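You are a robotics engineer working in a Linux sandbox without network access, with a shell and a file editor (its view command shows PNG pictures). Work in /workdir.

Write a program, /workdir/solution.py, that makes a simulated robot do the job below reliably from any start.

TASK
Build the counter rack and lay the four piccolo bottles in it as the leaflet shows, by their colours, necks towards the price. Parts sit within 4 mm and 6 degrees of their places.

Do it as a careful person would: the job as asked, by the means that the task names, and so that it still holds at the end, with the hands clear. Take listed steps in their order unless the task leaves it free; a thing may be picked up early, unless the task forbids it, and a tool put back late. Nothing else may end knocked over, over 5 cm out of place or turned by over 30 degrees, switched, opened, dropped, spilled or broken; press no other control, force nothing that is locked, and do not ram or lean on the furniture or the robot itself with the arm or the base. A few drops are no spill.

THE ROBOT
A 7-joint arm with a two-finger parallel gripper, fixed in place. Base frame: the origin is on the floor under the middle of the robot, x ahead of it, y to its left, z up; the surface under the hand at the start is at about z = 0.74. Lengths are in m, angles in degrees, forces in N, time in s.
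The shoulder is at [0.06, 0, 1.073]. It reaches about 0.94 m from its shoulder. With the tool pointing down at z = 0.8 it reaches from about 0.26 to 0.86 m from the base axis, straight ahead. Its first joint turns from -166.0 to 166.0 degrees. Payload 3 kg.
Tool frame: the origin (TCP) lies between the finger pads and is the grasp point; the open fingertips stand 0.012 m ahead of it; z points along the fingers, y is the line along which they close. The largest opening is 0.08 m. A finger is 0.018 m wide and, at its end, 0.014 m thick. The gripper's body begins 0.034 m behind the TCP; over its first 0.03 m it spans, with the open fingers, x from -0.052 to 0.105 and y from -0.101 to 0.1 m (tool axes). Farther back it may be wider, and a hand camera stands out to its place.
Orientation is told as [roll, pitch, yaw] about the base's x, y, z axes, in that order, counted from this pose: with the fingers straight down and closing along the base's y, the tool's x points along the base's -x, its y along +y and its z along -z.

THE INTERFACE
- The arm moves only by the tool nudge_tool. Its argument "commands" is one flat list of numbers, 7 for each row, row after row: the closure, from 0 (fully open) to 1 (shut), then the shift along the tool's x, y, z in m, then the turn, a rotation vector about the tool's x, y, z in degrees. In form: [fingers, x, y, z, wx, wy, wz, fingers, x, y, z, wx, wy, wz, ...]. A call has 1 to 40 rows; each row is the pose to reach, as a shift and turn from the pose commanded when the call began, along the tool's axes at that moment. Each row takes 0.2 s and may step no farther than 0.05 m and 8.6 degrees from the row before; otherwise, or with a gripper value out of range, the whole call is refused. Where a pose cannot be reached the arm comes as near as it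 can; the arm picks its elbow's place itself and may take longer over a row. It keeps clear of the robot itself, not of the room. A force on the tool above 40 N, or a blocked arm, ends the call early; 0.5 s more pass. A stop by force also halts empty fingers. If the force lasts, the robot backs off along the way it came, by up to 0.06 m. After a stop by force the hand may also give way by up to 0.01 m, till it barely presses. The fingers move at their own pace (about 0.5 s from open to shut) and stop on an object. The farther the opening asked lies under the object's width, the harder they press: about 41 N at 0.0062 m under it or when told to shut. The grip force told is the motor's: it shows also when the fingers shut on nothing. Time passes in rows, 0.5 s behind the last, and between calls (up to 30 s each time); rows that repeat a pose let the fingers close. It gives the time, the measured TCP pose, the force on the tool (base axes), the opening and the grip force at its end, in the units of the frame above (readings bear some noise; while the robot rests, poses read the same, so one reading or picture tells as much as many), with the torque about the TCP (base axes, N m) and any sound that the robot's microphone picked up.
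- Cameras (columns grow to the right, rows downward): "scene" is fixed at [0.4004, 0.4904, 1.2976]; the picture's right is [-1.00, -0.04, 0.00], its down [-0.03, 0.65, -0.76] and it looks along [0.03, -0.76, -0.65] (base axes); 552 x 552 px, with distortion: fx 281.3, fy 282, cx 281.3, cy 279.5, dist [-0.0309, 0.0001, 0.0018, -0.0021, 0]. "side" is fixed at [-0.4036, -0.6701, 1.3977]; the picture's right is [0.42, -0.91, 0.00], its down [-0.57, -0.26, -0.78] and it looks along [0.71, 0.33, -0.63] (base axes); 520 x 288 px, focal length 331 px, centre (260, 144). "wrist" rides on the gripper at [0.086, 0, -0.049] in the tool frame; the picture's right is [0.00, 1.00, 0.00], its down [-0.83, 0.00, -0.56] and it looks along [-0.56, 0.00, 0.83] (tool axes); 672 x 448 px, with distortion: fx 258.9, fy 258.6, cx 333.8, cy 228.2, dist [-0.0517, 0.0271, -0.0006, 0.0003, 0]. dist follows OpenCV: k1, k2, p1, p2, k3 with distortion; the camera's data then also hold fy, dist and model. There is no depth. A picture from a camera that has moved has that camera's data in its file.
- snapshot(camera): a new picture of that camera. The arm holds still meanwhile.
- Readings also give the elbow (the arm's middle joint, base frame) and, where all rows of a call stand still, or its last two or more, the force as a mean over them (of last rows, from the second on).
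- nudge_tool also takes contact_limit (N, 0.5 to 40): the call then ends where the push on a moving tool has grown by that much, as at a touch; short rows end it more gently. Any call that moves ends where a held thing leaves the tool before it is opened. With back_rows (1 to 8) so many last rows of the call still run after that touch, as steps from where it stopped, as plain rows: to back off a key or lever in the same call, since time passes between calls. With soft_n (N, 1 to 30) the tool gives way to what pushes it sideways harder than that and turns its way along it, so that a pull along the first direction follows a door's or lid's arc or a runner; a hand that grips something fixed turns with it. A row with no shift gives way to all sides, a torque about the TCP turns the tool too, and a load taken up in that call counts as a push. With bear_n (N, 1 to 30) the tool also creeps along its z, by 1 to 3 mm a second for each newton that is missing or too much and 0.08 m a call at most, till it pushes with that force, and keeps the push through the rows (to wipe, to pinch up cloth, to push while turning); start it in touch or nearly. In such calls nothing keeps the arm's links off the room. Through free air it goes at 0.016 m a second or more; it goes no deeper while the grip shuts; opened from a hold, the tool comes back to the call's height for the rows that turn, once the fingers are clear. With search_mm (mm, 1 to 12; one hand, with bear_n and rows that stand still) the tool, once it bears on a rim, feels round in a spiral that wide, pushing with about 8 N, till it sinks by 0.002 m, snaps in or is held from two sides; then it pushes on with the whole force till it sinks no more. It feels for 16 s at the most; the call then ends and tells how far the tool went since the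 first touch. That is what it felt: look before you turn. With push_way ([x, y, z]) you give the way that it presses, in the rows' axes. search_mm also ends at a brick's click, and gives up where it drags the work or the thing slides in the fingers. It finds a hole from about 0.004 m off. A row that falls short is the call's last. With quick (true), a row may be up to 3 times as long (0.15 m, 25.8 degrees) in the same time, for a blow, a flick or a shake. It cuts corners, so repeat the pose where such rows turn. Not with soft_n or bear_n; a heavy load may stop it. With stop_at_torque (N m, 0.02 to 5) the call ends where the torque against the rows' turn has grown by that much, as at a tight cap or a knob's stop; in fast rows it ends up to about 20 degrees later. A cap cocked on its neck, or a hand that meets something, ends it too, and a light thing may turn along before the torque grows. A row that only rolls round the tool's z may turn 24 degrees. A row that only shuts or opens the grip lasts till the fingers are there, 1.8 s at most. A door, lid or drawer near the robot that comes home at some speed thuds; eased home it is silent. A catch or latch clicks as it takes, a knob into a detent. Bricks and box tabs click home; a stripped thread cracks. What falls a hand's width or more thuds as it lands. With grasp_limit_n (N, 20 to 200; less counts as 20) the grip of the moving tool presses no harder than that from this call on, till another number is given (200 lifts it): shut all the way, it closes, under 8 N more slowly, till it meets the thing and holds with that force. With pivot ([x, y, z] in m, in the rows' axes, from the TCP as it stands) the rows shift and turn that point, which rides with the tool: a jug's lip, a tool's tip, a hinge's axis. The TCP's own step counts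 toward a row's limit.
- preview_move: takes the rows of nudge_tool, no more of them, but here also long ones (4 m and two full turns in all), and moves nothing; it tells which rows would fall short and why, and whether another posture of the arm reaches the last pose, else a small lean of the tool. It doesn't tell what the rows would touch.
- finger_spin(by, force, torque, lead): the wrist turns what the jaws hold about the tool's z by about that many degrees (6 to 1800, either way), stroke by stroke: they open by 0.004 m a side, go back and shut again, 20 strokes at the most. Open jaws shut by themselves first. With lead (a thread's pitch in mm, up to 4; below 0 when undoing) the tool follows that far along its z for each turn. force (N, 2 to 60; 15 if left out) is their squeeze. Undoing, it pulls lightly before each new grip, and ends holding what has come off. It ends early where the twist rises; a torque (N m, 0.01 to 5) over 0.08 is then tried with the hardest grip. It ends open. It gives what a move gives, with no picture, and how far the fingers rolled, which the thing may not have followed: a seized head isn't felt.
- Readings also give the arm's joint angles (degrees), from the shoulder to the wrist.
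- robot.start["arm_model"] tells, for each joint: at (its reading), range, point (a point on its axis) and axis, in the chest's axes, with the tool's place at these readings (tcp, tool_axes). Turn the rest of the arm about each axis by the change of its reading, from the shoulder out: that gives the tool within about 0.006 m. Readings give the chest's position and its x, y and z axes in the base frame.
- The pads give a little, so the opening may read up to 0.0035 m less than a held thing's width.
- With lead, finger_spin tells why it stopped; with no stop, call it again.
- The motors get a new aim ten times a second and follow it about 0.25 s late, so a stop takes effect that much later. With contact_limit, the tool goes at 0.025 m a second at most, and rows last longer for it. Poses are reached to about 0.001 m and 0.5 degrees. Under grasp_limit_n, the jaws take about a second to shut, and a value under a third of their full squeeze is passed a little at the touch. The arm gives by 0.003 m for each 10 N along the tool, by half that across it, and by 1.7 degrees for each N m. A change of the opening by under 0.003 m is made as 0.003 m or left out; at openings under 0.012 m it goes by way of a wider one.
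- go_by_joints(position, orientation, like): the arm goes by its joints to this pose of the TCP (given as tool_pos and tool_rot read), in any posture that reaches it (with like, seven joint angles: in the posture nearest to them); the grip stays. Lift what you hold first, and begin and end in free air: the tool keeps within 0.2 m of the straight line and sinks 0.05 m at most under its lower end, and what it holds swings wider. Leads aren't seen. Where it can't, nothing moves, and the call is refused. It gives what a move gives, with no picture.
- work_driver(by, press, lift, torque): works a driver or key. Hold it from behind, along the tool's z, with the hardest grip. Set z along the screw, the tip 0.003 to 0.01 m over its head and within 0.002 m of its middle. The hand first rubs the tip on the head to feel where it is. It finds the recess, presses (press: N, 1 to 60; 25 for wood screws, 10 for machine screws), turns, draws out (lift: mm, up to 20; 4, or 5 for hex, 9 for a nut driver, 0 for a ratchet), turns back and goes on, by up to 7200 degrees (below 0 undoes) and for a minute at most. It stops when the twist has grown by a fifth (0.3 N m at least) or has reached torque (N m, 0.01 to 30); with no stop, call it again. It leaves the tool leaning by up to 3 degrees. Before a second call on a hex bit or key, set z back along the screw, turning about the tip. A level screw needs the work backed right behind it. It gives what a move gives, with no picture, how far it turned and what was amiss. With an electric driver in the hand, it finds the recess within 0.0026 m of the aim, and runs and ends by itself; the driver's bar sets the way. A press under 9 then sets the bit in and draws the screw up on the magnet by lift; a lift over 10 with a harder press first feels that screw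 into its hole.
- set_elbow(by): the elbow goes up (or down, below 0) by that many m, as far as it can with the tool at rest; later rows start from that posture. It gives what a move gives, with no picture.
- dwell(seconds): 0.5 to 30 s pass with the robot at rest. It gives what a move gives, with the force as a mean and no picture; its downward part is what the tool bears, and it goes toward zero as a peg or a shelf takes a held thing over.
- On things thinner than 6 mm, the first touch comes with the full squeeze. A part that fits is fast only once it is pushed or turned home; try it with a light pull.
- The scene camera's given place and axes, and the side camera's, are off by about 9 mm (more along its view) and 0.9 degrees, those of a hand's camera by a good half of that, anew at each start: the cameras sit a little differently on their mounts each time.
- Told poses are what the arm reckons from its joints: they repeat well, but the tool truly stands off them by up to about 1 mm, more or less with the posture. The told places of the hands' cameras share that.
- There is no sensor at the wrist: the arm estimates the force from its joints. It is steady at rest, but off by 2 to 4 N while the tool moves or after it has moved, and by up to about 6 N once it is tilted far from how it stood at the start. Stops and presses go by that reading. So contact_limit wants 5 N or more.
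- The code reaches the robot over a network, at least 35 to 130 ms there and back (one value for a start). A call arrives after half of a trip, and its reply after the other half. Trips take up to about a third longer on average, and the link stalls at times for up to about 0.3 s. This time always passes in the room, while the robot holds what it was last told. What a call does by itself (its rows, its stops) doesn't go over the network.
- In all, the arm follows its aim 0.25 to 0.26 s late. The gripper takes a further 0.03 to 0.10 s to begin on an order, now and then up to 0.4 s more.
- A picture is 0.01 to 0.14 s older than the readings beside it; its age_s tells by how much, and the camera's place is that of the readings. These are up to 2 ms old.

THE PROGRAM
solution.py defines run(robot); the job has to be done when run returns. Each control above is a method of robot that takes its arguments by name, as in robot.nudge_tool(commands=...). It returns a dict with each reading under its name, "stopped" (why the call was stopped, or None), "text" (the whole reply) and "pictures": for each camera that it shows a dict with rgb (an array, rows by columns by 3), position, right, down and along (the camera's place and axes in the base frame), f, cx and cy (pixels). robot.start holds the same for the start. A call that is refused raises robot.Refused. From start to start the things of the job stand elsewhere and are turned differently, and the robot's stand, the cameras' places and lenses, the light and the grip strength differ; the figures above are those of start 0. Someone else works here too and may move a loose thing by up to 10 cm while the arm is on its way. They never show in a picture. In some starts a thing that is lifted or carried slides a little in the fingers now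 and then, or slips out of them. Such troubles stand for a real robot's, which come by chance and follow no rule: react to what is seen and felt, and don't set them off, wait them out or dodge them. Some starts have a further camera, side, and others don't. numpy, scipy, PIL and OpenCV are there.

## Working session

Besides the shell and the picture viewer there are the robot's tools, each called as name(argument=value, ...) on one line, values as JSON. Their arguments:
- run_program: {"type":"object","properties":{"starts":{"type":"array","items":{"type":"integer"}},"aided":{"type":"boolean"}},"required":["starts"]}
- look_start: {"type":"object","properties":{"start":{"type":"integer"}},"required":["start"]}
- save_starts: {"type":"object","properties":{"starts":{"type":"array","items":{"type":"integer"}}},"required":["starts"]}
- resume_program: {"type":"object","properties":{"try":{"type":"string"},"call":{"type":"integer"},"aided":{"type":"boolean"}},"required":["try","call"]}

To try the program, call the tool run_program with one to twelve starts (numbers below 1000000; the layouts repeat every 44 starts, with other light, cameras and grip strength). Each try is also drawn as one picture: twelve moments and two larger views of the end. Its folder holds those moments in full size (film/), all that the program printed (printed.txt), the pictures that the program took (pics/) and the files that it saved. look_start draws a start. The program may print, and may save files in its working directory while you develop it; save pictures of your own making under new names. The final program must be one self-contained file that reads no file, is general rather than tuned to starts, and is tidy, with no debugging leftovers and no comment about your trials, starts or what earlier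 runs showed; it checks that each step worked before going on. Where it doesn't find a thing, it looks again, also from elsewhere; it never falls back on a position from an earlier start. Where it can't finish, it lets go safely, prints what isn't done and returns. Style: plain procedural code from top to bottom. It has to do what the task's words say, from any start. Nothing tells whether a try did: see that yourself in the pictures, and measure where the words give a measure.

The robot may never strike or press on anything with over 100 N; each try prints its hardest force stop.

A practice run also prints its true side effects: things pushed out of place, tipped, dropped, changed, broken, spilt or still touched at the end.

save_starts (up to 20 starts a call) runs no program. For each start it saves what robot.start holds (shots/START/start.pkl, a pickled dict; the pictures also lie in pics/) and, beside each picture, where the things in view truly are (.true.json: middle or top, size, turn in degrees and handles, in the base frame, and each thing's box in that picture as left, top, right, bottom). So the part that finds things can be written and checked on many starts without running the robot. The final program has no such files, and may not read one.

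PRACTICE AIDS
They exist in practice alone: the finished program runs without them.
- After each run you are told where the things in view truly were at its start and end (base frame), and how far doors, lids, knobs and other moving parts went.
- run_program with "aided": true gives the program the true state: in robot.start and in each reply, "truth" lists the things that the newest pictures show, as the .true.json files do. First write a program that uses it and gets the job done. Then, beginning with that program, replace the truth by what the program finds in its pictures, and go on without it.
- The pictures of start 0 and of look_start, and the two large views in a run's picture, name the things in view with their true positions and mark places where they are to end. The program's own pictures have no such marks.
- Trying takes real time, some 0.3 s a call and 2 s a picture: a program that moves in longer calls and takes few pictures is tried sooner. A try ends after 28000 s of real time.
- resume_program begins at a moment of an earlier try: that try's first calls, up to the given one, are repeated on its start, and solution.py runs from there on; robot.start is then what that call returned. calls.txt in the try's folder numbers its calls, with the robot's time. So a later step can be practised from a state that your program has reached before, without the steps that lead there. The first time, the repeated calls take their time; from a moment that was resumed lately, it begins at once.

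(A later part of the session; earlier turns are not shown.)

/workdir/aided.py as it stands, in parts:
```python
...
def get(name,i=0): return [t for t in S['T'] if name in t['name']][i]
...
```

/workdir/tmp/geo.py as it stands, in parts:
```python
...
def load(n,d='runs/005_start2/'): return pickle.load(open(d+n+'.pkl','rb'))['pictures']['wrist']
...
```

run_program(starts=[0,1,3,4,5,6,7,8], aided=true)

```text
start 0: the program ran to its end; ended at 260 s after 247 calls; force stops 0; side effects: none; picture: runs/007_start0/film.png
truly, at the start (base frame, m): rack plinth middle [0.346, -0.327, 0.767], turned 111.0 degrees; rack post middle [0.233, -0.574, 0.798], turned -138.0 degrees; rack post middle [0.189, -0.615, 0.798], turned -138.0 degrees; rack post middle [0.144, -0.655, 0.798], turned -138.0 degrees; rack post middle [0.1, -0.696, 0.798], turned -138.0 degrees; low cradle rail middle [0.106, -0.568, 0.762], turned -138.0 degrees; tall cradle rail middle [0.045, -0.502, 0.768], turned -138.0 degrees; piccolo bottle middle [0.574, -0.054, 0.775], turned -45.0 degrees; piccolo bottle middle [0.522, -0.001, 0.775], turned -45.0 degrees; piccolo bottle middle [0.627, -0.106, 0.775], turned -45.0 degrees; piccolo bottle middle [0.679, -0.159, 0.775], turned -45.0 degrees; parts board middle [0.598, -0.08, 0.747], turned -135.0 degrees
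truly, at the end (base frame, m): rack plinth middle [0.346, -0.327, 0.767], turned 111.0 degrees; rack post middle [0.328, -0.441, 0.807], turned -148.0 degrees; rack post middle [0.257, -0.254, 0.807], turned -141.0 degrees; rack post middle [0.435, -0.4, 0.807], turned -137.0 degrees; rack post middle [0.364, -0.213, 0.807], turned -125.0 degrees; low cradle rail middle [0.293, -0.348, 0.849], turned -69.0 degrees; tall cradle rail middle [0.4, -0.307, 0.855], turned -69.0 degrees; piccolo bottle middle [0.357, -0.366, 0.796], turned 111.0 degrees; piccolo bottle middle [0.328, -0.291, 0.796], turned 111.0 degrees; piccolo bottle middle [0.357, -0.366, 0.876], turned 111.0 degrees; piccolo bottle middle [0.328, -0.291, 0.876], turned 111.0 degrees; leaflet middle [0.487, -0.63, 0.873], turned -125.0 degrees; parts board middle [0.099, -0.561, 0.754], turned -138.0 degrees; parts board middle [0.598, -0.081, 0.747], turned -135.0 degrees
 q [-14.6, 39.2, 1.7, 103.3, -1.9, 38.2, -56.7]  
 t 245.5 to [ 0.6931 -0.1449  0.96  ] [ 0.  0. 45.] err [ 0.1 -0.  -3.1] [ 0.3  0.3 -0.1] F [1.4, 1.0, -4.0] [-0.29, 0.05, 0.12] w 0.0514 41.3 q [-15.0, 24.4, 2.4, 102.2, -1.3, 53.9, -57.0]  
   moved piccolo bottle [0.679, -0.159, 0.775] -45.0 90 -> [0.68, -0.159, 0.958] -45.0 90 rel tcp [-13. -14.   1.]
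PLACE bottle 3
 t 250.1 to [ 0.4122 -0.2573  0.96  ] [   0.     0.  -111.9] err [ 0.3  0.1 -0.6] [-0.4 -0.2  0. ] F [1.7, 0.0, -4.0] [-0.01, 0.22, 0.04] w 0.0514 41.0 q [-20.8, -9.4, -15.5, 147.2, -4.1, 42.2, 78.9]  
 t 251.8 to [ 0.3279 -0.2911  0.96  ] [   0.    0. -159.] err [-0.3  0.1 -0.4] [-0.2 -0.3  0.1] F [1.8, 1.0, -3.6] [-0.11, 0.09, 0.03] w 0.0514 40.8 q [-32.5, -16.7, -15.4, 154.4, -6.9, 42.2, 116.7]  
   moved piccolo bottle [0.68, -0.159, 0.958] -45.0 90 -> [0.345, -0.284, 0.961] 111.0 91 rel tcp [17.  7.  1.]
 t 253.0 to [ 0.3105 -0.2981  0.9056] [   0.    0. -159.] err [-0.   0.6  0.5] [-0.1 -0.3  0.2] F [2.1, -0.2, -3.4] [-0.09, 0.08, 0.0] w 0.0514 41.1 q [-33.2, -9.6, -17.7, 157.7, -6.0, 31.8, 113.3]  
   moved piccolo bottle [0.345, -0.284, 0.961] 111.0 91 -> [0.328, -0.291, 0.907] 111.0 91 rel tcp [18.  7.  1.]
 t 254.0 to [ 0.3105 -0.2982  0.9056] [   0.    0. -159.] err [0.1 0.7 0.5] [-0.2 -0.4  0.2] F [2.1, -0.1, -3.3] [-0.09, 0.08, 0.0] w 0.0514 41.4 q [-33.2, -9.5, -17.7, 157.7, -6.0, 31.8, 113.3]  
 t 256.7 to [ 0.3105 -0.2982  0.8716] [   0.    0. -159.] err [0.1 0.3 3.6] [-0.2  0.1  0.2] F [1.1, -1.0, -2.3] [0.04, -0.06, 0.07] w 0.0514 41.0 q [-32.3, -3.8, -18.3, 158.2, -2.3, 25.6, 110.4] stopped in row 9: the force on the tool changed by as much as was asked; the commanded pose now lies on the row's line, as far along as the tool got 
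   moved piccolo bottle [0.328, -0.291, 0.907] 111.0 91 -> [0.328, -0.291, 0.876] 111.0 90 rel tcp [17.  7.  1.]
 t 257.9 to [ 0.3106 -0.2979  0.8752] [   0.     0.  -158.8] err [0.1 0.1 0. ] [ 0.1 -0.5  0. ] F [0.5, -0.2, -0.1] [-0.14, 0.17, -0.02] w 0.0624 0.1 q [-32.5, -3.8, -18.0, 158.2, -3.9, 25.5, 111.9]  
 t 259.1 to [ 0.3106 -0.2979  0.9252] [   0.     0.  -158.8] err [-0.5  0.2 -0.5] [ 0.1 -0.5  0. ] F [2.8, 1.3, 0.6] [-0.19, 0.27, 0.08] w 0.0624 0.0 q [-33.7, -12.8, -17.2, 157.2, -7.4, 35.3, 114.4]  
 t 260.4 to [ 0.3106 -0.2979  0.96  ] [   0.     0.  -158.8] err [ 0.1  0.3 -0.2] [ 0.1 -0.5 -0.3] F [1.0, 0.1, -1.3] [-0.1, 0.1, -0.09] w 0.08 0.0 q [-34.3, -18.0, -16.3, 155.6, -8.2, 42.1, 115.5]  
RESULT bottle [ 40.1   3.9 136. ] 0.0 90

start 1: the program ran to its end; ended at 244 s after 232 calls; force stops 0; side effects: none; picture: runs/007_start1/film.png
truly, at the start (base frame, m): rack plinth middle [0.376, 0.492, 0.767], turned 26.0 degrees; rack post middle [0.616, 0.401, 0.798], turned -43.0 degrees; rack post middle [0.66, 0.361, 0.798], turned -43.0 degrees; rack post middle [0.704, 0.32, 0.798], turned -43.0 degrees; rack post middle [0.748, 0.279, 0.798], turned -43.0 degrees; low cradle rail middle [0.649, 0.308, 0.762], turned -44.0 degrees; tall cradle rail middle [0.56, 0.208, 0.768], turned -43.0 degrees; piccolo bottle middle [0.151, 0.688, 0.775], turned 38.0 degrees; piccolo bottle middle [0.092, 0.642, 0.775], turned 38.0 degrees; piccolo bottle middle [0.209, 0.733, 0.775], turned 38.0 degrees; piccolo bottle middle [0.268, 0.778, 0.775], turned 38.0 degrees; parts board middle [0.614, 0.267, 0.754], turned -43.0 degrees
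truly, at the end (base frame, m): rack plinth middle [0.376, 0.492, 0.767], turned 26.0 degrees; rack post middle [0.261, 0.5, 0.807], turned -22.0 degrees; rack post middle [0.441, 0.587, 0.807], turned -32.0 degrees; rack post middle [0.311, 0.397, 0.807], turned -32.0 degrees; rack post middle [0.491, 0.485, 0.807], turned -41.0 degrees; low cradle rail middle [0.351, 0.544, 0.849], turned -154.0 degrees; tall cradle rail middle [0.401, 0.441, 0.855], turned 26.0 degrees; piccolo bottle middle [0.339, 0.478, 0.796], turned 26.0 degrees; piccolo bottle middle [0.41, 0.514, 0.796], turned 26.0 degrees; piccolo bottle middle [0.338, 0.478, 0.876], turned 26.0 degrees; piccolo bottle middle [0.268, 0.778, 0.775], turned 38.0 degrees; leaflet middle [0.546, 0.787, 0.873], turned -37.0 degrees; parts board middle [0.18, 0.708, 0.747], turned -52.0 degrees; parts board middle [0.614, 0.267, 0.754], turned -43.0 degrees
 q [27.9, 23.3, 33.7, 123.3, -20.5, 39.0, -40.4]  
   moved piccolo bottle [0.338, 0.478, 0.906] 26.0 90 -> [0.338, 0.478, 0.876] 26.0 90 rel tcp [  9. -19.  -1.]
 t 225.9 to [0.3295 0.4964 0.8755] [  0.   0. 116.] err [-0.1  0.3  1.9] [0.2 0.1 0. ] F [-0.5, 0.6, 0.6] [0.03, 0.01, 0.08] w 0.0615 0.0 q [27.8, 23.3, 33.7, 123.3, -20.4, 39.0, -40.5]  
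 t 227.2 to [0.3295 0.4964 0.9255] [  0.   0. 116.] err [-0.1  0.2  0.2] [0.2 0.1 0. ] F [0.7, 1.7, 1.4] [-0.19, 0.16, -0.22] w 0.0615 0.1 q [25.3, 17.6, 36.9, 122.9, -15.1, 44.2, -44.1]  
 t 228.0 to [0.3295 0.4964 0.96  ] [  0.   0. 116.] err [ 0.1 -0.2 -0.2] [0.1 0.  0. ] F [1.9, -0.8, 0.6] [0.19, 0.34, -0.12] w 0.0795 0.1 q [23.9, 13.6, 38.6, 122.1, -11.4, 47.9, -46.5]  
RESULT bottle [-40.3   4.1 136. ] 0.0 90
PICK bottle 3
 t 230.7 to [0.2557 0.7938 0.96  ] [  0.   0. 128.] err [  4.9 -18.6  -0.8] [ 0.1  0.  -1. ] F [-0.5, 0.9, 2.8] [0.17, 0.01, -0.03] w 0.0795 0.1 q [67.4, 69.2, 29.5, 27.7, -27.3, 86.3, -46.4]  
 t 231.9 to [0.2557 0.7938 0.852 ] [ -0.   0. 127.] err [  2.  -12.6  60.4] [ 0.  -0.1  0. ] F [1.8, 0.9, 2.3] [0.01, 0.23, -0.06] w 0.0795 0.1 q [68.6, 73.5, 27.5, 26.2, -26.4, 82.9, -46.5]  
 t 233.2 to [0.2577 0.7812 0.9124] [  0.   0. 127.] err [ 0.1  0.  -1.1] [ 0.  -0.1  0. ] F [0.1, 0.9, 2.7] [-0.02, 0.02, -0.05] w 0.0635 0.0 q [68.6, 73.6, 27.5, 26.3, -26.5, 82.8, -46.5]  
 t 235.6 to [0.2557 0.7938 0.777 ] [  0.   0. 127.] err [  1.1 -10.9  89.3] [0. 0. 0.] F [-0.9, 1.4, 0.9] [-0.11, 0.06, 0.01] w 0.0635 0.0 q [71.8, 76.4, 15.7, 25.8, -15.6, 78.8, -48.3]  
 t 237.5 to [0.2568 0.7829 0.8663] [  0.   0. 127.] err [0.3 0.1 0.3] [0. 0. 0.] F [-1.0, 1.4, 0.9] [-0.12, 0.06, 0.01] w 0.0 32.2 q [71.8, 76.4, 15.8, 25.8, -15.6, 78.8, -48.3]  
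 t 238.6 to [0.2557 0.7938 0.807 ] [  0.   0. 127.] err [  0.2 -11.   47.7] [0.  0.1 0. ] F [1.3, 1.2, 0.6] [0.01, 0.25, 0.0] w 0.0 31.6 q [71.8, 77.1, 15.7, 26.1, -15.7, 77.8, -48.2]  
 t 239.5 to [0.2557 0.7938 0.96  ] [  0.  -0. 127.] err [  0.4 -10.3 -81.3] [-0.1 -0.1  0. ] F [0.5, 0.2, 0.4] [0.08, 0.14, -0.14] w 0.0 32.1 q [71.7, 75.2, 16.0, 26.3, -15.7, 79.4, -48.2]  
PLACE bottle 3
 t 240.8 to [0.2561 0.7835 0.96  ] [  0.   0. 127.] err [ -0.9  -2.3 -27.8] [-0.3 -0.1  0. ] F [0.7, 1.2, 2.1] [0.06, 0.14, -0.03] w 0.0 32.0 q [74.3, 69.1, 5.7, 28.8, -5.5, 82.0, -49.9]  
 t 244.1 to [0.4102 0.5131 0.96  ] [  0.   0. 116.] err [0.1 0.8 0.9] [ 0.   0.  -0.1] F [0.7, 0.8, 1.4] [0.04, 0.19, -0.11] w 0.0 32.2 q [61.6, 19.5, -6.3, 109.3, 2.8, 51.3, -62.0]  
LOST

start 3: the program ran to its end; ended at 262 s after 247 calls; force stops 0; side effects: none; picture: runs/007_start3/film.png
truly, at the start (base frame, m): rack plinth middle [0.518, 0.428, 0.767], turned -147.0 degrees; rack post middle [0.709, 0.34, 0.798], turned -47.0 degrees; rack post middle [0.75, 0.296, 0.798], turned -47.0 degrees; rack post middle [0.791, 0.252, 0.798], turned -47.0 degrees; rack post middle [0.833, 0.209, 0.798], turned -47.0 degrees; low cradle rail middle [0.705, 0.213, 0.762], turned -47.0 degrees; tall cradle rail middle [0.64, 0.151, 0.768], turned -47.0 degrees; piccolo bottle middle [0.261, 0.591, 0.775], turned 39.0 degrees; piccolo bottle middle [0.203, 0.544, 0.775], turned 39.0 degrees; piccolo bottle middle [0.318, 0.638, 0.775], turned 39.0 degrees; piccolo bottle middle [0.375, 0.684, 0.775], turned 39.0 degrees; parts board middle [0.289, 0.612, 0.747], turned -51.0 degrees
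truly, at the end (base frame, m): rack plinth middle [0.518, 0.428, 0.767], turned -147.0 degrees; rack post middle [0.633, 0.435, 0.807], turned -52.0 degrees; rack post middle [0.465, 0.326, 0.807], turned -51.0 degrees; rack post middle [0.57, 0.53, 0.807], turned -44.0 degrees; rack post middle [0.403, 0.421, 0.807], turned -39.0 degrees; low cradle rail middle [0.549, 0.38, 0.849], turned 33.0 degrees; tall cradle rail middle [0.487, 0.476, 0.855], turned 33.0 degrees; piccolo bottle middle [0.554, 0.446, 0.796], turned -147.0 degrees; piccolo bottle middle [0.486, 0.402, 0.796], turned -147.0 degrees; piccolo bottle middle [0.554, 0.446, 0.876], turned -147.0 degrees; piccolo bottle middle [0.486, 0.403, 0.876], turned -147.0 degrees; leaflet middle [0.659, 0.665, 0.873], turned -47.0 degrees; parts board middle [0.698, 0.206, 0.754], turned -47.0 degrees; parts board middle [0.29, 0.612, 0.747], turned -51.0 degrees
17 23.7 q [61.7, 62.6, 7.8, 64.3, -9.1, 53.7, -58.1]  
 t 245.8 to [0.3624 0.7005 0.807 ] [  0.   0. 129.] err [ 0.1 -0.2 -1.4] [ 0.   0.5 -0.2] F [-1.4, 0.1, -4.4] [-0.01, -0.09, -0.16] w 0.0517 22.8 q [61.4, 59.3, 8.2, 65.9, -9.1, 55.6, -58.0]  
 t 247.1 to [0.3624 0.7005 0.96  ] [  0.   0. 129.] err [-0.6  0.2 -2.1] [ 0.3  0.2 -0.1] F [-1.0, 0.3, -4.2] [0.11, -0.17, -0.13] w 0.0517 22.8 q [60.3, 47.6, 10.4, 63.9, -8.2, 69.5, -58.7]  
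   moved piccolo bottle [0.375, 0.685, 0.775] 39.0 90 -> [0.375, 0.685, 0.957] 39.0 90 rel tcp [ 13. -16.  -1.]
PLACE bottle 3
 t 251.7 to [0.4659 0.4525 0.96  ] [  0.   0. -26.] err [-0.8  0.6  0.5] [-0.4 -0.2  0.2] F [-1.3, 1.4, -3.6] [-0.2, -0.22, -0.11] w 0.0517 23.5 q [67.0, 18.4, -19.9, 112.3, 7.6, 50.9, 68.9]  
 t 253.1 to [0.4866 0.4029 0.96  ] [  0.   0. -57.] err [-0.5 -0.1 -0.2] [ 0.3 -0.2  0.2] F [-0.8, 0.4, -2.9] [0.01, 0.07, 0.06] w 0.0517 23.0 q [67.5, 15.2, -25.0, 117.7, 8.1, 48.5, 94.7]  
   moved piccolo bottle [0.375, 0.685, 0.957] 39.0 90 -> [0.475, 0.419, 0.958] -146.0 91 rel tcp [-11.  16.  -2.]
 t 254.3 to [0.4977 0.3867 0.9088] [  0.   0. -57.] err [-0.9 -0.4 -0.3] [ 0.1 -0.2 -0.1] F [-1.5, 1.3, -1.9] [-0.04, -0.07, -0.04] w 0.0517 22.5 q [64.8, 20.0, -23.8, 119.8, 11.4, 42.3, 90.9]  
   moved piccolo bottle [0.475, 0.419, 0.958] -146.0 91 -> [0.486, 0.402, 0.907] -147.0 91 rel tcp [-11.  16.  -1.]
 t 255.3 to [0.4984 0.3875 0.9088] [  0.   0. -57.] err [-0.4  0.3  0.7] [ 0.1 -0.2 -0.1] F [-2.3, 0.9, -3.0] [-0.04, -0.18, -0.08] w 0.0517 23.0 q [64.7, 20.2, -23.7, 119.3, 11.5, 42.6, 90.9]  
 t 257.6 to [0.4984 0.3875 0.8748] [  0.   0. -57.] err [-0.9 -0.   2.7] [ 0.3 -0.1  0. ] F [-2.7, 1.3, 1.7] [0.11, -0.07, -0.12] w 0.0517 22.8 q [65.3, 23.9, -23.9, 119.8, 15.0, 38.8, 88.5]  
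   moved piccolo bottle [0.486, 0.402, 0.907] -147.0 91 -> [0.487, 0.404, 0.876] -147.0 90 rel tcp [-11.  17.  -1.]
 t 259.7 to [0.4984 0.3875 0.8748] [  0.   0. -57.] err [-1.1 -0.2  2.6] [ 0.2 -0.1 -0.2] F [-2.5, -0.6, -0.5] [0.16, -0.14, -0.14] w 0.0616 0.1 q [65.3, 23.8, -23.9, 119.9, 15.0, 38.9, 88.6]  
 t 260.9 to [0.4984 0.3875 0.9248] [  0.   0. -57.] err [-0.9 -0.4  0.1] [ 0.3 -0.1 -0.1] F [-2.2, -0.1, -0.7] [0.14, -0.25, -0.25] w 0.0616 0.0 q [66.4, 18.6, -25.6, 119.3, 11.2, 44.2, 91.0]  
 t 262.1 to [0.4984 0.3875 0.96  ] [  0.   0. -57.] err [-0.5  0.1  0.1] [ 0.3 -0.1 -0.1] F [-2.1, 0.2, 1.0] [0.15, -0.1, -0.15] w 0.0796 0.1 q [66.9, 15.1, -26.4, 118.0, 8.7, 48.5, 92.7]  
RESULT bottle [ 40.5   3.5 136. ] 0.0 90

start 4: the program ran to its end; ended at 251 s after 244 calls; force stops 0; side effects: none; picture: runs/007_start4/film.png
truly, at the start (base frame, m): rack plinth middle [0.369, 0.429, 0.767], turned -20.0 degrees; rack post middle [0.582, 0.347, 0.798], turned -40.0 degrees; rack post middle [0.628, 0.308, 0.798], turned -40.0 degrees; rack post middle [0.674, 0.27, 0.798], turned -40.0 degrees; rack post middle [0.721, 0.232, 0.798], turned -40.0 degrees; low cradle rail middle [0.576, 0.219, 0.762], turned 138.0 degrees; tall cradle rail middle [0.536, 0.151, 0.768], turned -40.0 degrees; piccolo bottle middle [0.117, 0.637, 0.775], turned 37.0 degrees; piccolo bottle middle [0.058, 0.593, 0.775], turned 37.0 degrees; piccolo bottle middle [0.176, 0.682, 0.775], turned 37.0 degrees; piccolo bottle middle [0.236, 0.726, 0.775], turned 37.0 degrees; parts board middle [0.147, 0.657, 0.747], turned -53.0 degrees
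truly, at the end (base frame, m): rack plinth middle [0.369, 0.429, 0.767], turned -20.0 degrees; rack post middle [0.295, 0.517, 0.807], turned -24.0 degrees; rack post middle [0.483, 0.448, 0.807], turned -43.0 degrees; rack post middle [0.255, 0.41, 0.807], turned -26.0 degrees; rack post middle [0.444, 0.341, 0.807], turned -48.0 degrees; low cradle rail middle [0.388, 0.483, 0.849], turned -20.0 degrees; tall cradle rail middle [0.35, 0.376, 0.855], turned 160.0 degrees; piccolo bottle middle [0.333, 0.447, 0.796], turned -20.0 degrees; piccolo bottle middle [0.408, 0.419, 0.796], turned -20.0 degrees; piccolo bottle middle [0.333, 0.447, 0.876], turned -20.0 degrees; piccolo bottle middle [0.408, 0.42, 0.876], turned -20.0 degrees; leaflet middle [0.664, 0.615, 0.873], turned -59.0 degrees; parts board middle [0.587, 0.212, 0.754], turned -40.0 degrees; parts board middle [0.147, 0.657, 0.747], turned -53.0 degrees
27.] err [-1.2 -0.6 -0.6] [0.3 0.  0.1] F [-0.8, -0.3, 0.9] [-0.12, -0.02, -0.04] w 0.064 0.0 q [74.0, 61.6, 5.4, 66.0, -5.7, 52.9, -47.1]  
 t 237.1 to [0.224 0.742 0.777] [  0.   0. 127.] err [-1.2 -0.5 -0.4] [0.3 0.  0.1] F [-0.8, -0.6, 0.8] [-0.06, 0.0, -0.07] w 0.0516 36.0 q [74.0, 61.5, 5.4, 66.0, -5.7, 52.9, -47.1]  
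 t 238.3 to [0.224 0.742 0.807] [  0.   0. 127.] err [-1.  -0.9 -0.8] [0.3 0.1 0.1] F [-0.9, 0.8, -5.6] [-0.08, -0.01, -0.04] w 0.0516 35.8 q [73.7, 58.1, 5.7, 67.7, -5.8, 54.7, -47.0]  
 t 239.8 to [0.224 0.742 0.96 ] [  0.   0. 127.] err [-0.8 -0.4 -0.2] [0.3 0.  0.1] F [-0.2, 0.3, -3.4] [-0.15, -0.13, 0.05] w 0.0516 35.7 q [72.7, 46.3, 7.6, 65.7, -5.7, 68.7, -47.0]  
   moved piccolo bottle [0.235, 0.725, 0.775] 37.0 90 -> [0.235, 0.725, 0.958] 37.0 90 rel tcp [ 12. -17.  -2.]
PLACE bottle 3
 t 242.4 to [0.408  0.4191 0.96  ] [ 0.  0. 70.] err [-0.3 -0.2 -0.6] [ 0.3 -0.1  0.1] F [-0.8, -0.2, -3.1] [-0.01, -0.1, 0.03] w 0.0516 35.9 q [57.2, 7.7, -7.0, 126.6, 1.7, 45.8, -21.0]  
   moved piccolo bottle [0.235, 0.725, 0.958] 37.0 90 -> [0.401, 0.4, 0.958] -20.0 90 rel tcp [ -7. -19.  -1.]
 t 243.6 to [0.4147 0.438  0.9084] [ 0.  0. 70.] err [ 0.1 -0.2 -1. ] [0.3 0.  0.2] F [-1.6, 0.7, -4.1] [-0.07, -0.13, 0.04] w 0.0516 36.1 q [56.8, 15.8, -5.9, 124.1, 2.9, 40.3, -21.3]  
   moved piccolo bottle [0.401, 0.4, 0.958] -20.0 90 -> [0.408, 0.419, 0.906] -20.0 90 rel tcp [ -7. -19.  -1.]
 t 244.6 to [0.4146 0.4381 0.9094] [ 0.  0. 70.] err [-0.1  0.2 -0.9] [0.3 0.  0.2] F [-1.5, 0.7, -4.4] [-0.12, -0.13, 0.1] w 0.0516 36.5 q [56.8, 15.7, -5.9, 124.0, 2.9, 40.5, -21.2]  
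 t 246.9 to [0.4146 0.4381 0.8754] [ 0.  0. 70.] err [0.7 0.7 2.3] [0.3 0.  0.3] F [-1.7, -0.9, 2.9] [-0.18, 0.0, 0.01] w 0.0516 36.0 q [59.2, 19.4, -8.1, 124.2, 5.0, 36.8, -22.9]  
   moved piccolo bottle [0.408, 0.419, 0.906] -20.0 90 -> [0.408, 0.42, 0.876] -20.0 90 rel tcp [ -7. -19.  -2.]
 t 248.7 to [0.4146 0.4381 0.8754] [ 0.  0. 70.] err [0.6 0.6 2.5] [0.3 0.  0.3] F [-1.2, 0.2, -0.1] [-0.1, -0.05, -0.12] w 0.0624 0.1 q [59.2, 19.4, -8.1, 124.2, 5.0, 36.8, -22.8]  
 t 249.9 to [0.4146 0.4381 0.9254] [ 0.  0. 70.] err [ 0.3  0.2 -0.3] [0.3 0.  0.2] F [-1.0, -0.4, -1.0] [-0.09, -0.16, 0.02] w 0.0624 0.0 q [59.1, 14.1, -8.3, 123.6, 3.4, 42.6, -21.6]  
 t 251.2 to [0.4146 0.4381 0.96  ] [ 0.  0. 70.] err [ 0.3  0.3 -0.3] [0.3 0.  0.2] F [-0.5, 0.2, -0.5] [-0.19, 0.06, -0.1] w 0.08 0.1 q [59.0, 10.7, -8.2, 122.4, 2.4, 47.1, -21.0]  
RESULT bottle [ 39.7   4.9 136. ] 0.0 90

start 5: the program ran to its end; ended at 257 s after 241 calls; force stops 0; side effects: none; picture: runs/007_start5/film.png
truly, at the start (base frame, m): rack plinth middle [0.398, 0.39, 0.767], turned 78.0 degrees; rack post middle [0.619, 0.301, 0.798], turned -44.0 degrees; rack post middle [0.663, 0.259, 0.798], turned -44.0 degrees; rack post middle [0.706, 0.218, 0.798], turned -44.0 degrees; rack post middle [0.749, 0.176, 0.798], turned -44.0 degrees; low cradle rail middle [0.616, 0.184, 0.762], turned -63.0 degrees; tall cradle rail middle [0.56, 0.108, 0.768], turned -44.0 degrees; piccolo bottle middle [0.188, 0.61, 0.775], turned 46.0 degrees; piccolo bottle middle [0.137, 0.556, 0.775], turned 46.0 degrees; piccolo bottle middle [0.239, 0.663, 0.775], turned 46.0 degrees; piccolo bottle middle [0.29, 0.716, 0.775], turned 46.0 degrees; parts board middle [0.214, 0.634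, 0.747], turned -44.0 degrees
truly, at the end (base frame, m): rack plinth middle [0.398, 0.39, 0.767], turned 78.0 degrees; rack post middle [0.322, 0.305, 0.807], turned -41.0 degrees; rack post middle [0.364, 0.5, 0.807], turned -31.0 degrees; rack post middle [0.433, 0.28, 0.807], turned -53.0 degrees; rack post middle [0.475, 0.476, 0.807], turned -41.0 degrees; low cradle rail middle [0.342, 0.403, 0.849], turned -102.0 degrees; tall cradle rail middle [0.454, 0.379, 0.855], turned 78.0 degrees; piccolo bottle middle [0.386, 0.352, 0.796], turned 78.0 degrees; piccolo bottle middle [0.403, 0.43, 0.796], turned 78.0 degrees; piccolo bottle middle [0.386, 0.352, 0.876], turned 78.0 degrees; piccolo bottle middle [0.403, 0.431, 0.876], turned 78.0 degrees; parts board middle [0.214, 0.634, 0.747], turned -44.0 degrees; leaflet middle [0.644, 0.658, 0.873], turned -51.0 degrees; parts board middle [0.615, 0.166, 0.754], turned -44.0 degrees
0.7299 0.777 ] [  0.   0. 136.] err [-1.7 -0.5 -0.4] [0.  0.  0.3] F [0.1, -1.0, 0.5] [-0.09, 0.01, -0.01] w 0.0515 24.9 q [64.0, 62.7, 14.8, 65.5, -16.3, 53.7, -55.6]  
   moved piccolo bottle [0.291, 0.716, 0.775] 46.0 90 -> [0.289, 0.715, 0.775] 46.0 90 rel tcp [ 14. -14.  -2.]
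 t 243.4 to [0.2766 0.7299 0.807 ] [  0.   0. 136.] err [-2.3 -0.6 -1.4] [0.  0.  0.3] F [0.2, -0.8, -6.4] [0.02, 0.03, -0.17] w 0.0515 25.5 q [63.6, 59.4, 15.3, 67.1, -16.0, 55.5, -55.5]  
 t 244.9 to [0.2766 0.7299 0.96  ] [  0.   0. 136.] err [-2.5 -0.6 -0.8] [0.1 0.  0.3] F [-0.1, 0.4, -5.2] [-0.12, 0.01, -0.11] w 0.0515 25.3 q [62.3, 47.5, 18.0, 65.4, -14.1, 69.2, -56.5]  
   moved piccolo bottle [0.289, 0.715, 0.775] 46.0 90 -> [0.289, 0.715, 0.958] 46.0 90 rel tcp [ 15. -14.  -1.]
PLACE bottle 3
 t 247.5 to [0.4024 0.43   0.96  ] [  0.   0. 168.] err [-0.7 -0.2 -0.1] [ 0.2 -0.1  0.3] F [0.4, 0.8, -3.4] [-0.17, 0.19, -0.06] w 0.0515 24.9 q [28.6, 9.1, 23.2, 125.4, -5.0, 46.5, -113.3]  
   moved piccolo bottle [0.289, 0.715, 0.958] 46.0 90 -> [0.422, 0.426, 0.958] 78.0 90 rel tcp [20. -4. -2.]
 t 248.8 to [0.3821 0.4338 0.9089] [  0.   0. 168.] err [-1.2  0.6 -0.2] [ 0.2 -0.1  0.3] F [1.1, 0.5, -3.6] [-0.06, 0.08, -0.04] w 0.0515 25.2 q [30.3, 13.4, 23.2, 128.8, -8.3, 39.3, -108.9]  
   moved piccolo bottle [0.422, 0.426, 0.958] 78.0 90 -> [0.401, 0.43, 0.907] 78.0 90 rel tcp [20. -4. -2.]
 t 249.9 to [0.3835 0.4337 0.9089] [  0.   0. 168.] err [-1.1  0.7 -0.4] [ 0.2 -0.1  0.3] F [1.0, 0.7, -4.9] [-0.12, 0.12, 0.12] w 0.0515 25.1 q [30.3, 13.6, 23.1, 128.6, -8.4, 39.3, -108.9]  
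 t 252.4 to [0.3835 0.4337 0.8749] [  0.   0. 168.] err [-0.4  1.1  2.8] [0.1 0.  0.1] F [-0.6, -0.6, 2.4] [-0.04, -0.05, -0.03] w 0.0515 25.1 q [33.3, 17.3, 19.8, 128.9, -10.2, 35.4, -107.5]  
   moved piccolo bottle [0.401, 0.43, 0.907] 78.0 90 -> [0.403, 0.431, 0.876] 78.0 90 rel tcp [20. -4. -2.]
 t 254.3 to [0.3835 0.4337 0.8749] [  0.   0. 168.] err [-0.5  1.   2.9] [0.2 0.  0. ] F [-0.1, -0.3, -0.1] [0.02, 0.08, 0.05] w 0.0616 0.1 q [33.2, 17.2, 19.8, 128.9, -10.1, 35.4, -107.5]  
 t 255.6 to [0.3835 0.4337 0.9249] [  0.   0. 168.] err [-0.8  0.6 -0.2] [0.  0.1 0.5] F [-0.8, 0.0, -0.7] [-0.07, 0.02, -0.06] w 0.0616 0.0 q [31.7, 11.5, 21.7, 128.4, -6.6, 41.1, -110.4]  
 t 256.9 to [0.3835 0.4337 0.96  ] [  0.   0. 168.] err [-0.7  0.5 -0.3] [0.  0.1 0.5] F [0.7, 0.0, -1.8] [-0.14, 0.1, -0.06] w 0.0795 0.0 q [31.1, 7.6, 22.5, 127.3, -4.2, 45.7, -112.1]  
RESULT bottle [ 41.1   3.6 136. ] 0.0 90

start 6: the program ran to its end; ended at 197 s after 186 calls; force stops 0; side effects: none; picture: runs/007_start6/film.png
truly, at the start (base frame, m): rack plinth middle [0.437, 0.395, 0.767], turned -150.0 degrees; rack post middle [0.691, 0.348, 0.798], turned -47.0 degrees; rack post middle [0.732, 0.305, 0.798], turned -47.0 degrees; rack post middle [0.774, 0.261, 0.798], turned -47.0 degrees; rack post middle [0.815, 0.218, 0.798], turned -47.0 degrees; low cradle rail middle [0.688, 0.221, 0.762], turned -47.0 degrees; tall cradle rail middle [0.622, 0.159, 0.768], turned -47.0 degrees; piccolo bottle middle [0.225, 0.597, 0.775], turned 47.0 degrees; piccolo bottle middle [0.175, 0.543, 0.775], turned 47.0 degrees; piccolo bottle middle [0.276, 0.651, 0.775], turned 47.0 degrees; piccolo bottle middle [0.327, 0.705, 0.775], turned 47.0 degrees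; parts board middle [0.251, 0.621, 0.747], turned -43.0 degrees
truly, at the end (base frame, m): rack plinth middle [0.437, 0.396, 0.767], turned -150.0 degrees; rack post middle [0.552, 0.397, 0.807], turned -50.0 degrees; rack post middle [0.379, 0.297, 0.807], turned -47.0 degrees; rack post middle [0.495, 0.495, 0.807], turned -43.0 degrees; rack post middle [0.322, 0.395, 0.807], turned -33.0 degrees; low cradle rail middle [0.466, 0.347, 0.849], turned 30.0 degrees; tall cradle rail middle [0.638, 0.173, 0.762], turned -47.0 degrees; piccolo bottle middle [0.473, 0.412, 0.796], turned -150.0 degrees; piccolo bottle middle [0.404, 0.372, 0.796], turned -150.0 degrees; piccolo bottle middle [0.276, 0.651, 0.775], turned 47.0 degrees; piccolo bottle middle [0.327, 0.705, 0.775], turned 47.0 degrees; parts board middle [0.251, 0.621, 0.747], turned -43.0 degrees; leaflet middle [0.712, 0.588, 0.873], turned -42.0 degrees; parts board middle [0.68, 0.214, 0.754], turned -47.0 degrees
5] 30.0 0 -> [0.466, 0.347, 0.849] 30.0 0 rel tcp [ 1.  1. -3.]
 t 178.5 to [0.4642 0.3443 0.8507] [ 0.  0. 30.] err [ 0.   0.8 -0.6] [0.1 0.  0. ] F [-1.5, -0.4, 0.4] [0.28, -0.16, 0.14] w 0.0396 0.1 q [42.9, 18.4, -2.3, 131.2, 1.6, 30.4, 9.3]  
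 t 179.8 to [0.4642 0.3443 0.9007] [ 0.  0. 30.] err [-0.3  0.8 -0.3] [0.1 0.  0. ] F [-0.5, 1.1, -0.1] [0.1, -0.11, 0.07] w 0.0396 0.1 q [42.8, 12.0, -2.3, 131.0, 0.9, 36.9, 9.8]  
 t 180.7 to [0.4642 0.3443 0.96  ] [ 0.  0. 30.] err [ 0.9  0.9 -0.7] [0.1 0.  0. ] F [-0.5, -0.4, 0.0] [0.18, -0.07, 0.04] w 0.0797 0.1 q [42.4, 5.8, -2.0, 129.2, 0.4, 45.1, 10.1]  
RESULT low cradle [ -0.6  56.9 109. ] -180.0 0
PICK tall cradle 0
 t 183.4 to [0.622 0.159 0.96 ] [  0.   0. -47.] err [ 1.7  0.7 -0.6] [-0.1  0.2 -0.1] F [0.6, 0.6, -0.1] [0.07, 0.14, -0.06] w 0.0797 0.0 q [31.3, 14.5, -16.1, 117.6, 5.5, 48.8, 59.1]  
 t 184.8 to [0.622 0.159 0.847] [  0.   0. -47.] err [ 0.9  1.5 -0.7] [0.  0.1 0.1] F [1.0, -0.1, 0.1] [0.11, 0.08, 0.02] w 0.0797 0.2 q [31.1, 26.6, -15.1, 119.4, 11.8, 35.4, 54.8]  
 t 185.9 to [0.622 0.159 0.847] [  0.   0. -47.] err [ 0.9  1.6 -0.6] [0.  0.1 0.1] F [1.1, -0.1, 0.3] [0.13, 0.08, 0.03] w 0.0396 0.0 q [31.1, 26.6, -15.1, 119.4, 11.7, 35.4, 54.8]  
 t 189.5 to [0.622 0.159 0.772] [  0.   0. -47.] err [ 1.   1.4 -1.1] [0.  0.1 0.1] F [0.2, 0.8, 2.5] [0.12, -0.12, 0.22] w 0.0396 0.0 q [28.6, 36.2, -11.8, 117.4, 15.1, 28.0, 52.5]  
 t 191.1 to [0.622 0.159 0.772] [  0.   0. -47.] err [ 0.7  1.3 -1.1] [0.  0.1 0.1] F [0.1, 0.9, 1.9] [0.11, -0.1, 0.27] w 0.0178 34.6 q [28.6, 36.2, -11.8, 117.4, 15.1, 28.0, 52.5]  
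   moved tall cradle rail [0.622, 0.159, 0.768] -47.0 0 -> [0.623, 0.161, 0.768] -47.0 0 rel tcp [ 0.  1. -3.]
 t 192.4 to [0.622 0.159 0.802] [  0.   0. -47.] err [ 0.4  1.4 -0.8] [-0.1  0.1  0.1] F [-0.3, -0.3, -1.3] [0.24, -0.13, -0.03] w 0.0178 34.9 q [29.6, 32.1, -13.1, 118.6, 13.8, 30.8, 53.4]  
 t 193.7 to [0.622 0.159 0.96 ] [  0.   0. -47.] err [ 0.7  1.5 -7.5] [0.  0.1 0.1] F [0.3, -0.6, 1.1] [0.38, 0.07, -0.06] w 0.0 27.2 q [32.7, 15.1, -17.4, 118.0, 6.2, 47.7, 58.6] stopped in row 4: the held thing left the tool; the commanded pose is now the measured one 
   moved tall cradle rail [0.623, 0.161, 0.768] -47.0 0 -> [0.638, 0.173, 0.762] -47.0 90 rel tcp [  15.   12. -190.]
PLACE tall cradle 0
 t 196.6 to [0.4085 0.4454 0.96  ] [ 0.  0. 30.] err [-0.2  0.1  0.4] [0.  0.1 0.1] F [0.4, 0.2, -1.0] [0.13, -0.02, 0.08] w 0.0 27.1 q [47.6, 10.8, 4.4, 122.1, -1.1, 47.2, 22.6]  
LOST

start 7: the program ran to its end; ended at 293 s after 246 calls; force stops 0; side effects: none; picture: runs/007_start7/film.png
truly, at the start (base frame, m): rack plinth middle [0.517, 0.099, 0.767], turned 144.0 degrees; rack post middle [0.635, -0.148, 0.798], turned -100.0 degrees; rack post middle [0.625, -0.207, 0.798], turned -100.0 degrees; rack post middle [0.615, -0.266, 0.798], turned -100.0 degrees; rack post middle [0.605, -0.325, 0.798], turned -100.0 degrees; low cradle rail middle [0.531, -0.221, 0.762], turned -100.0 degrees; tall cradle rail middle [0.443, -0.206, 0.768], turned -100.0 degrees; piccolo bottle middle [0.502, 0.478, 0.775], turned 4.0 degrees; piccolo bottle middle [0.429, 0.473, 0.775], turned 4.0 degrees; piccolo bottle middle [0.576, 0.483, 0.775], turned 4.0 degrees; piccolo bottle middle [0.65, 0.489, 0.775], turned 4.0 degrees; parts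 board middle [0.521, -0.22, 0.754], turned -100.0 degrees
truly, at the end (base frame, m): rack plinth middle [0.517, 0.099, 0.767], turned 144.0 degrees; rack post middle [0.565, -0.006, 0.807], turned -90.0 degrees; rack post middle [0.402, 0.111, 0.807], turned -72.0 degrees; rack post middle [0.631, 0.087, 0.807], turned -81.0 degrees; rack post middle [0.469, 0.204, 0.807], turned -63.0 degrees; low cradle rail middle [0.484, 0.052, 0.849], turned 144.0 degrees; tall cradle rail middle [0.551, 0.145, 0.855], turned 144.0 degrees; piccolo bottle middle [0.547, 0.072, 0.796], turned 144.0 degrees; piccolo bottle middle [0.483, 0.12, 0.796], turned 144.0 degrees; piccolo bottle middle [0.547, 0.072, 0.876], turned 144.0 degrees; piccolo bottle middle [0.483, 0.12, 0.876], turned 144.0 degrees; leaflet middle [0.842, 0.143, 0.873], turned -89.0 degrees; parts board middle [0.521, -0.22, 0.754], turned -100.0 degrees; parts board middle [0.54, 0.479, 0.747], turned -86.0 degrees
9, 1.9, -1.4] [0.07, -0.33, 0.02] w 0.0515 21.9 q [61.8, 75.3, -41.9, 53.2, 45.5, 64.8, -68.3]  
 t 277.6 to [0.6496 0.509  0.807 ] [ 0.  0. 94.] err [ 1.4 -1.3 -1. ] [-0.1  0.1 -0.2] F [-0.9, 0.6, -3.6] [-0.07, -0.26, 0.09] w 0.0515 21.7 q [63.5, 72.8, -44.7, 55.3, 46.7, 67.1, -69.1]  
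 t 279.1 to [0.6496 0.509  0.96  ] [ 0.  0. 94.] err [ 1.7 -1.2 -0.4] [ 0.   0.1 -0.2] F [1.0, -0.6, -3.8] [0.14, -0.08, 0.1] w 0.0515 21.3 q [64.0, 61.7, -48.8, 52.9, 42.3, 79.8, -67.4]  
   moved piccolo bottle [0.652, 0.489, 0.775] 4.0 90 -> [0.653, 0.488, 0.959] 4.0 90 rel tcp [  2. -20.  -1.]
PLACE bottle 3
 t 283.5 to [0.4823 0.1193 0.96  ] [  0.   0. 234.] err [ 0.2 -0.7  0.3] [-0.3  0.  -0.3] F [-0.4, -0.8, -3.4] [0.12, -0.12, -0.03] w 0.0515 22.3 q [76.5, -17.8, -61.8, 146.0, -22.1, 45.0, -201.8]  
   moved piccolo bottle [0.653, 0.488, 0.959] 4.0 90 -> [0.494, 0.134, 0.959] 144.0 90 rel tcp [12. 15. -1.]
 t 284.9 to [0.4708 0.1039 0.9083] [  0.   0. 234.] err [ 0.  -0.5 -0.2] [-0.3 -0.1 -0.4] F [-0.6, -0.2, -4.4] [0.12, -0.18, -0.01] w 0.0515 21.7 q [85.6, -13.4, -74.5, 150.6, -22.4, 35.4, -203.4]  
   moved piccolo bottle [0.494, 0.134, 0.959] 144.0 90 -> [0.482, 0.119, 0.907] 144.0 90 rel tcp [11. 16. -1.]
 t 286.0 to [0.4711 0.1042 0.9083] [  0.   0. 234.] err [ 0.4 -0.3 -0.2] [-0.3 -0.1 -0.4] F [1.0, 0.3, -3.7] [0.03, 0.07, -0.09] w 0.0515 22.4 q [87.2, -14.3, -76.1, 150.4, -23.9, 35.7, -202.3]  
 t 288.7 to [0.4711 0.1042 0.8743] [  0.   0. 234.] err [ 0.7 -0.4  3.2] [-0.3  0.  -0.2] F [-1.6, 0.4, -3.0] [0.01, -0.37, 0.16] w 0.0515 22.1 q [104.9, -20.2, -96.3, 149.7, -37.3, 34.0, -193.2] stopped in row 9: the force on the tool changed by as much as was asked; the commanded pose now lies on the row's line, as far along as the tool got 
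   moved piccolo bottle [0.482, 0.119, 0.907] 144.0 90 -> [0.483, 0.119, 0.876] 144.0 90 rel tcp [11. 15. -1.]
 t 290.1 to [0.4718 0.1038 0.8775] [  0.    0.  233.8] err [-0.2  0.   0. ] [0.2 0.  0. ] F [-1.8, -0.2, 0.4] [0.07, -0.19, -0.08] w 0.0614 0.1 q [104.9, -19.7, -96.1, 149.8, -37.5, 33.6, -192.9]  
 t 291.4 to [0.4718 0.1038 0.9275] [  0.    0.  233.8] err [-0.8  0.2 -0.4] [0.2 0.  0. ] F [0.4, -0.4, 0.1] [0.17, 0.0, 0.03] w 0.0614 0.1 q [87.6, -24.9, -76.6, 149.0, -36.9, 43.3, -192.9]  
 t 292.8 to [0.4718 0.1038 0.96  ] [  0.    0.  233.8] err [-0.8 -0.1  0.2] [0.2 0.  0. ] F [0.5, 0.3, 0.1] [-0.16, 0.06, -0.03] w 0.0797 0.1 q [82.0, -29.3, -69.1, 147.6, -36.9, 50.0, -192.4]  
RESULT bottle [ 39.9   3.  136. ] 0.0 90

start 8: the program ran to its end; ended at 106 s after 90 calls; force stops 0; side effects: cr post is still touched; picture: runs/007_start8/film.png
truly, at the start (base frame, m): rack plinth middle [0.332, 0.383, 0.767], turned 174.0 degrees; rack post middle [0.635, 0.286, 0.798], turned -49.0 degrees; rack post middle [0.674, 0.241, 0.798], turned -49.0 degrees; rack post middle [0.714, 0.196, 0.798], turned -49.0 degrees; rack post middle [0.754, 0.151, 0.798], turned -49.0 degrees; low cradle rail middle [0.627, 0.159, 0.762], turned -49.0 degrees; tall cradle rail middle [0.559, 0.099, 0.768], turned -49.0 degrees; piccolo bottle middle [0.061, 0.599, 0.775], turned 47.0 degrees; piccolo bottle middle [0.011, 0.545, 0.775], turned 47.0 degrees; piccolo bottle middle [0.112, 0.653, 0.775], turned 47.0 degrees; piccolo bottle middle [0.162, 0.707, 0.775], turned 47.0 degrees; parts board middle [0.619, 0.152, 0.754], turned -49.0 degrees
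truly, at the end (base frame, m): rack plinth middle [0.332, 0.383, 0.767], turned 174.0 degrees; rack post middle [0.425, 0.316, 0.807], turned -49.0 degrees; rack post middle [0.226, 0.337, 0.833], turned -15.0 degrees; rack post middle [0.714, 0.196, 0.798], turned -48.0 degrees; rack post middle [0.754, 0.151, 0.798], turned -48.0 degrees; low cradle rail middle [0.627, 0.159, 0.762], turned -48.0 degrees; tall cradle rail middle [0.559, 0.099, 0.768], turned -48.0 degrees; piccolo bottle middle [0.371, 0.376, 0.796], turned 174.0 degrees; piccolo bottle middle [0.292, 0.384, 0.796], turned 174.0 degrees; piccolo bottle middle [0.112, 0.653, 0.775], turned 47.0 degrees; piccolo bottle middle [0.162, 0.708, 0.775], turned 47.0 degrees; parts board middle [0.087, 0.624, 0.747], turned -43.0 degrees; leaflet middle [0.524, 0.647, 0.873], turned -46.0 degrees
 0.0403 0.0 q [-3.9, 23.3, 40.5, 138.5, -33.4, 27.8, 23.8]  
 t 86.7 to [0.4255 0.3158 0.8721] [ 0.   0.  40.7] err [-0.8 -0.8 -0.1] [0.  0.3 0.1] F [-0.2, 1.5, -0.6] [-0.18, -0.13, -0.1] w 0.0403 0.1 q [-11.0, 14.9, 49.7, 140.1, -21.6, 32.2, 15.4]  
 t 87.9 to [0.4255 0.3158 0.96  ] [ 0.   0.  40.7] err [ 0.3 -0.6  0.5] [0.1 0.2 0. ] F [0.2, 0.9, 0.3] [-0.12, -0.14, -0.15] w 0.0799 0.1 q [-17.7, -3.4, 58.5, 138.6, 4.3, 43.5, -3.1]  
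RESULT post [-99.5  56.9  67. ] 137.0 0
PICK post 1
 t 90.1 to [0.674 0.241 0.96 ] [ 0.  0. 41.] err [-0.1  0.2 -0.4] [ 0.2  0.4 -0.1] F [0.6, 1.0, 0.9] [-0.13, -0.12, 0.02] w 0.0799 0.0 q [-14.1, 32.9, 41.8, 98.5, -25.0, 58.8, -4.3]  
 t 91.5 to [0.674 0.241 0.89 ] [ 0.  0. 41.] err [-0.4  0.2 -0.3] [ 0.   0.3 -0.2] F [-0.1, -0.1, 2.5] [-0.02, -0.26, -0.12] w 0.0799 0.0 q [-12.3, 38.9, 38.9, 100.2, -30.1, 52.1, -1.2]  
 t 92.6 to [0.674 0.241 0.89 ] [ 0.  0. 41.] err [-0.4  0.1 -0.1] [ 0.   0.3 -0.2] F [0.0, 0.0, 2.3] [-0.03, -0.25, -0.11] w 0.04 0.1 q [-12.4, 38.9, 38.9, 100.3, -30.1, 52.0, -1.2]  
 t 96.3 to [0.674 0.241 0.815] [ 0.  0. 41.] err [-0.1 -0.4  0.5] [ 0.   0.3 -0.2] F [2.6, 2.0, 2.5] [-0.35, 0.15, 0.07] w 0.04 0.0 q [-8.8, 45.9, 33.9, 99.4, -34.2, 45.7, 0.9]  
 t 98.0 to [0.674 0.241 0.815] [ 0.  0. 41.] err [ 0.  -0.8 -0.5] [-0.1  0.3 -0.2] F [1.9, 2.1, 2.0] [-0.38, 0.09, 0.08] w 0.0191 35.9 q [-8.7, 46.0, 33.8, 99.4, -34.3, 45.6, 1.0]  
 t 99.4 to [0.674 0.241 0.845] [ 0.  0. 41.] err [ 0.  -1.  -0.5] [ 0.   0.3 -0.2] F [1.1, 0.8, -1.4] [-0.25, 0.02, -0.12] w 0.0191 36.2 q [-9.9, 42.8, 35.4, 100.1, -32.2, 47.9, -0.2]  
 t 100.6 to [0.674 0.241 0.96 ] [ 0.  0. 41.] err [-0.7  0.  -0.6] [ 0.   0.3 -0.2] F [0.0, 0.5, 0.0] [-0.03, -0.18, -0.22] w 0.0086 35.9 q [-14.5, 32.9, 42.3, 98.8, -25.4, 58.6, -4.0]  
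   moved rack post [0.674, 0.241, 0.798] -48.0 0 -> [0.672, 0.242, 0.913] -37.0 2 rel tcp [ -1.   1. -46.]
PLACE post 1
 t 104.0 to [0.2266 0.3368 0.96  ] [ 0.   0.  63.7] err [-0.5 -0.4 -0.2] [-0.2  0.1 -0.1] F [2.1, 0.1, -0.1] [0.0, 0.15, 0.08] w 0.0086 35.7 q [9.8, -33.8, 57.2, 155.9, 37.0, 50.5, -27.2]  
   moved rack post [0.672, 0.242, 0.913] -37.0 2 -> [0.226, 0.336, 0.91] -15.0 1 rel tcp [ -0.  -0. -50.]
 t 105.3 to [0.2267 0.3372 0.8828] [ 0.   0.  63.7] err [-0.4  0.1  0.4] [-0.3  0.  -0.1] F [1.2, 1.3, 1.3] [-0.15, -0.09, 0.05] w 0.0086 36.3 q [-2.1, -18.7, 72.9, 158.7, 34.9, 31.9, -24.3]  
   moved rack post [0.226, 0.336, 0.91] -15.0 1 -> [0.226, 0.337, 0.833] -15.0 0 rel tcp [ -0.  -0. -50.]
LOST
```

```bash
cd /workdir; cat > tmp/ev.py <<'E'
import pickle,glob,sys,numpy as np
from scipy.spatial.transform import Rotation as Rot
for d in sys.argv[1:]:
    fs=sorted(glob.glob(d+'/[0-9]*.pkl')); prev=None; held=None; out=[]
    for f in fs:
        r=pickle.load(open(f,'rb')); L=r['last']; T=[t for t in (r.get('truth') or L['truth']) if t['name'] not in('leaflet','parts board')]
        n=f.split('/')[-1][:-4]; tcp=np.array(L['tool_pos']); R=Rot.from_euler('z',L['tool_rot'][2],degrees=True).as_matrix()
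        if n.endswith('grip'): held=min(range(len(T)),key=lambda i:np.linalg.norm(T[i]['centre']-tcp)); rel0=R.T@(T[held]['centre']-tcp); t0=T[held]['tilt']
        if n.endswith('down'): 
            pass
        if held is not None and n.split('_')[1] in('lift','over','hover'):
            rel=R.T@(T[held]['centre']-tcp)
            if np.linalg.norm(rel-rel0)>0.0025 or abs(T[held]['tilt']-t0)>1: out.append(f"{n} {T[held]['name']} slid {((rel-rel0)*1000).round()} tilt {T[held]['tilt']} w {L['grip_width']} F {L['gripper_force']}"); rel0=rel; t0=T[held]['tilt']
        if prev:
            for i,(a,b) in enumerate(zip(prev,T)):
                if i!=held and np.linalg.norm(np.subtract(a['centre'],b['centre']))>0.003: out.append(f"{n} {b['name']} moved {a['centre']} {a['yaw']}-> {b['centre']} {b['yaw']}")
        if n.endswith('done'): held=None
        prev=T
    print(d); [print('   ',o) for o in out]
E
python3 tmp/ev.py runs/006_start2 runs/007_start*; grep -h -A3 "PICK bottle 3" runs/007_start1/printed.txt | cut -c1-100; du -sh runs; df -h . | tail -1
```

```text
runs/006_start2
    097_over piccolo bottle slid [ 1.  0. -3.] tilt 89 w 0.0514 F 28.7
runs/007_start0
runs/007_start1
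    096_lift piccolo bottle slid [ -1.  -0. -12.] tilt 90 w 0.0 F 32.1
    097_over piccolo bottle slid [311.  19. -82.] tilt 90 w 0.0 F 32.2
runs/007_start3
runs/007_start4
runs/007_start5
runs/007_start6
    076_lift tall cradle rail slid [   2.   19. -188.] tilt 90 w 0.0 F 27.2
    077_over tall cradle rail slid [  61. -371.   -8.] tilt 90 w 0.0 F 27.1
runs/007_start7
runs/007_start8
    017_over piccolo bottle slid [-2. -1. -2.] tilt 90 w 0.0515 F 35.4
    036_lift rack post slid [ -1.   1. -30.] tilt 2 w 0.0086 F 35.9
    037_over rack post slid [-0. -2. -3.] tilt 1 w 0.0086 F 35.7
PICK bottle 3
 t 230.7 to [0.2557 0.7938 0.96  ] [  0.   0. 128.] err [  4.9 -18.6  -0.8] [ 0.1  0.  -1. ] F [-0.5
 t 231.9 to [0.2557 0.7938 0.852 ] [ -0.   0. 127.] err [  2.  -12.6  60.4] [ 0.  -0.1  0. ] F [1.8,
 t 233.2 to [0.2577 0.7812 0.9124] [  0.   0. 127.] err [ 0.1  0.  -1.1] [ 0.  -0.1  0. ] F [0.1, 0.
1.2G	runs
/dev/vda        252G  2.6G   79G   4% /
```

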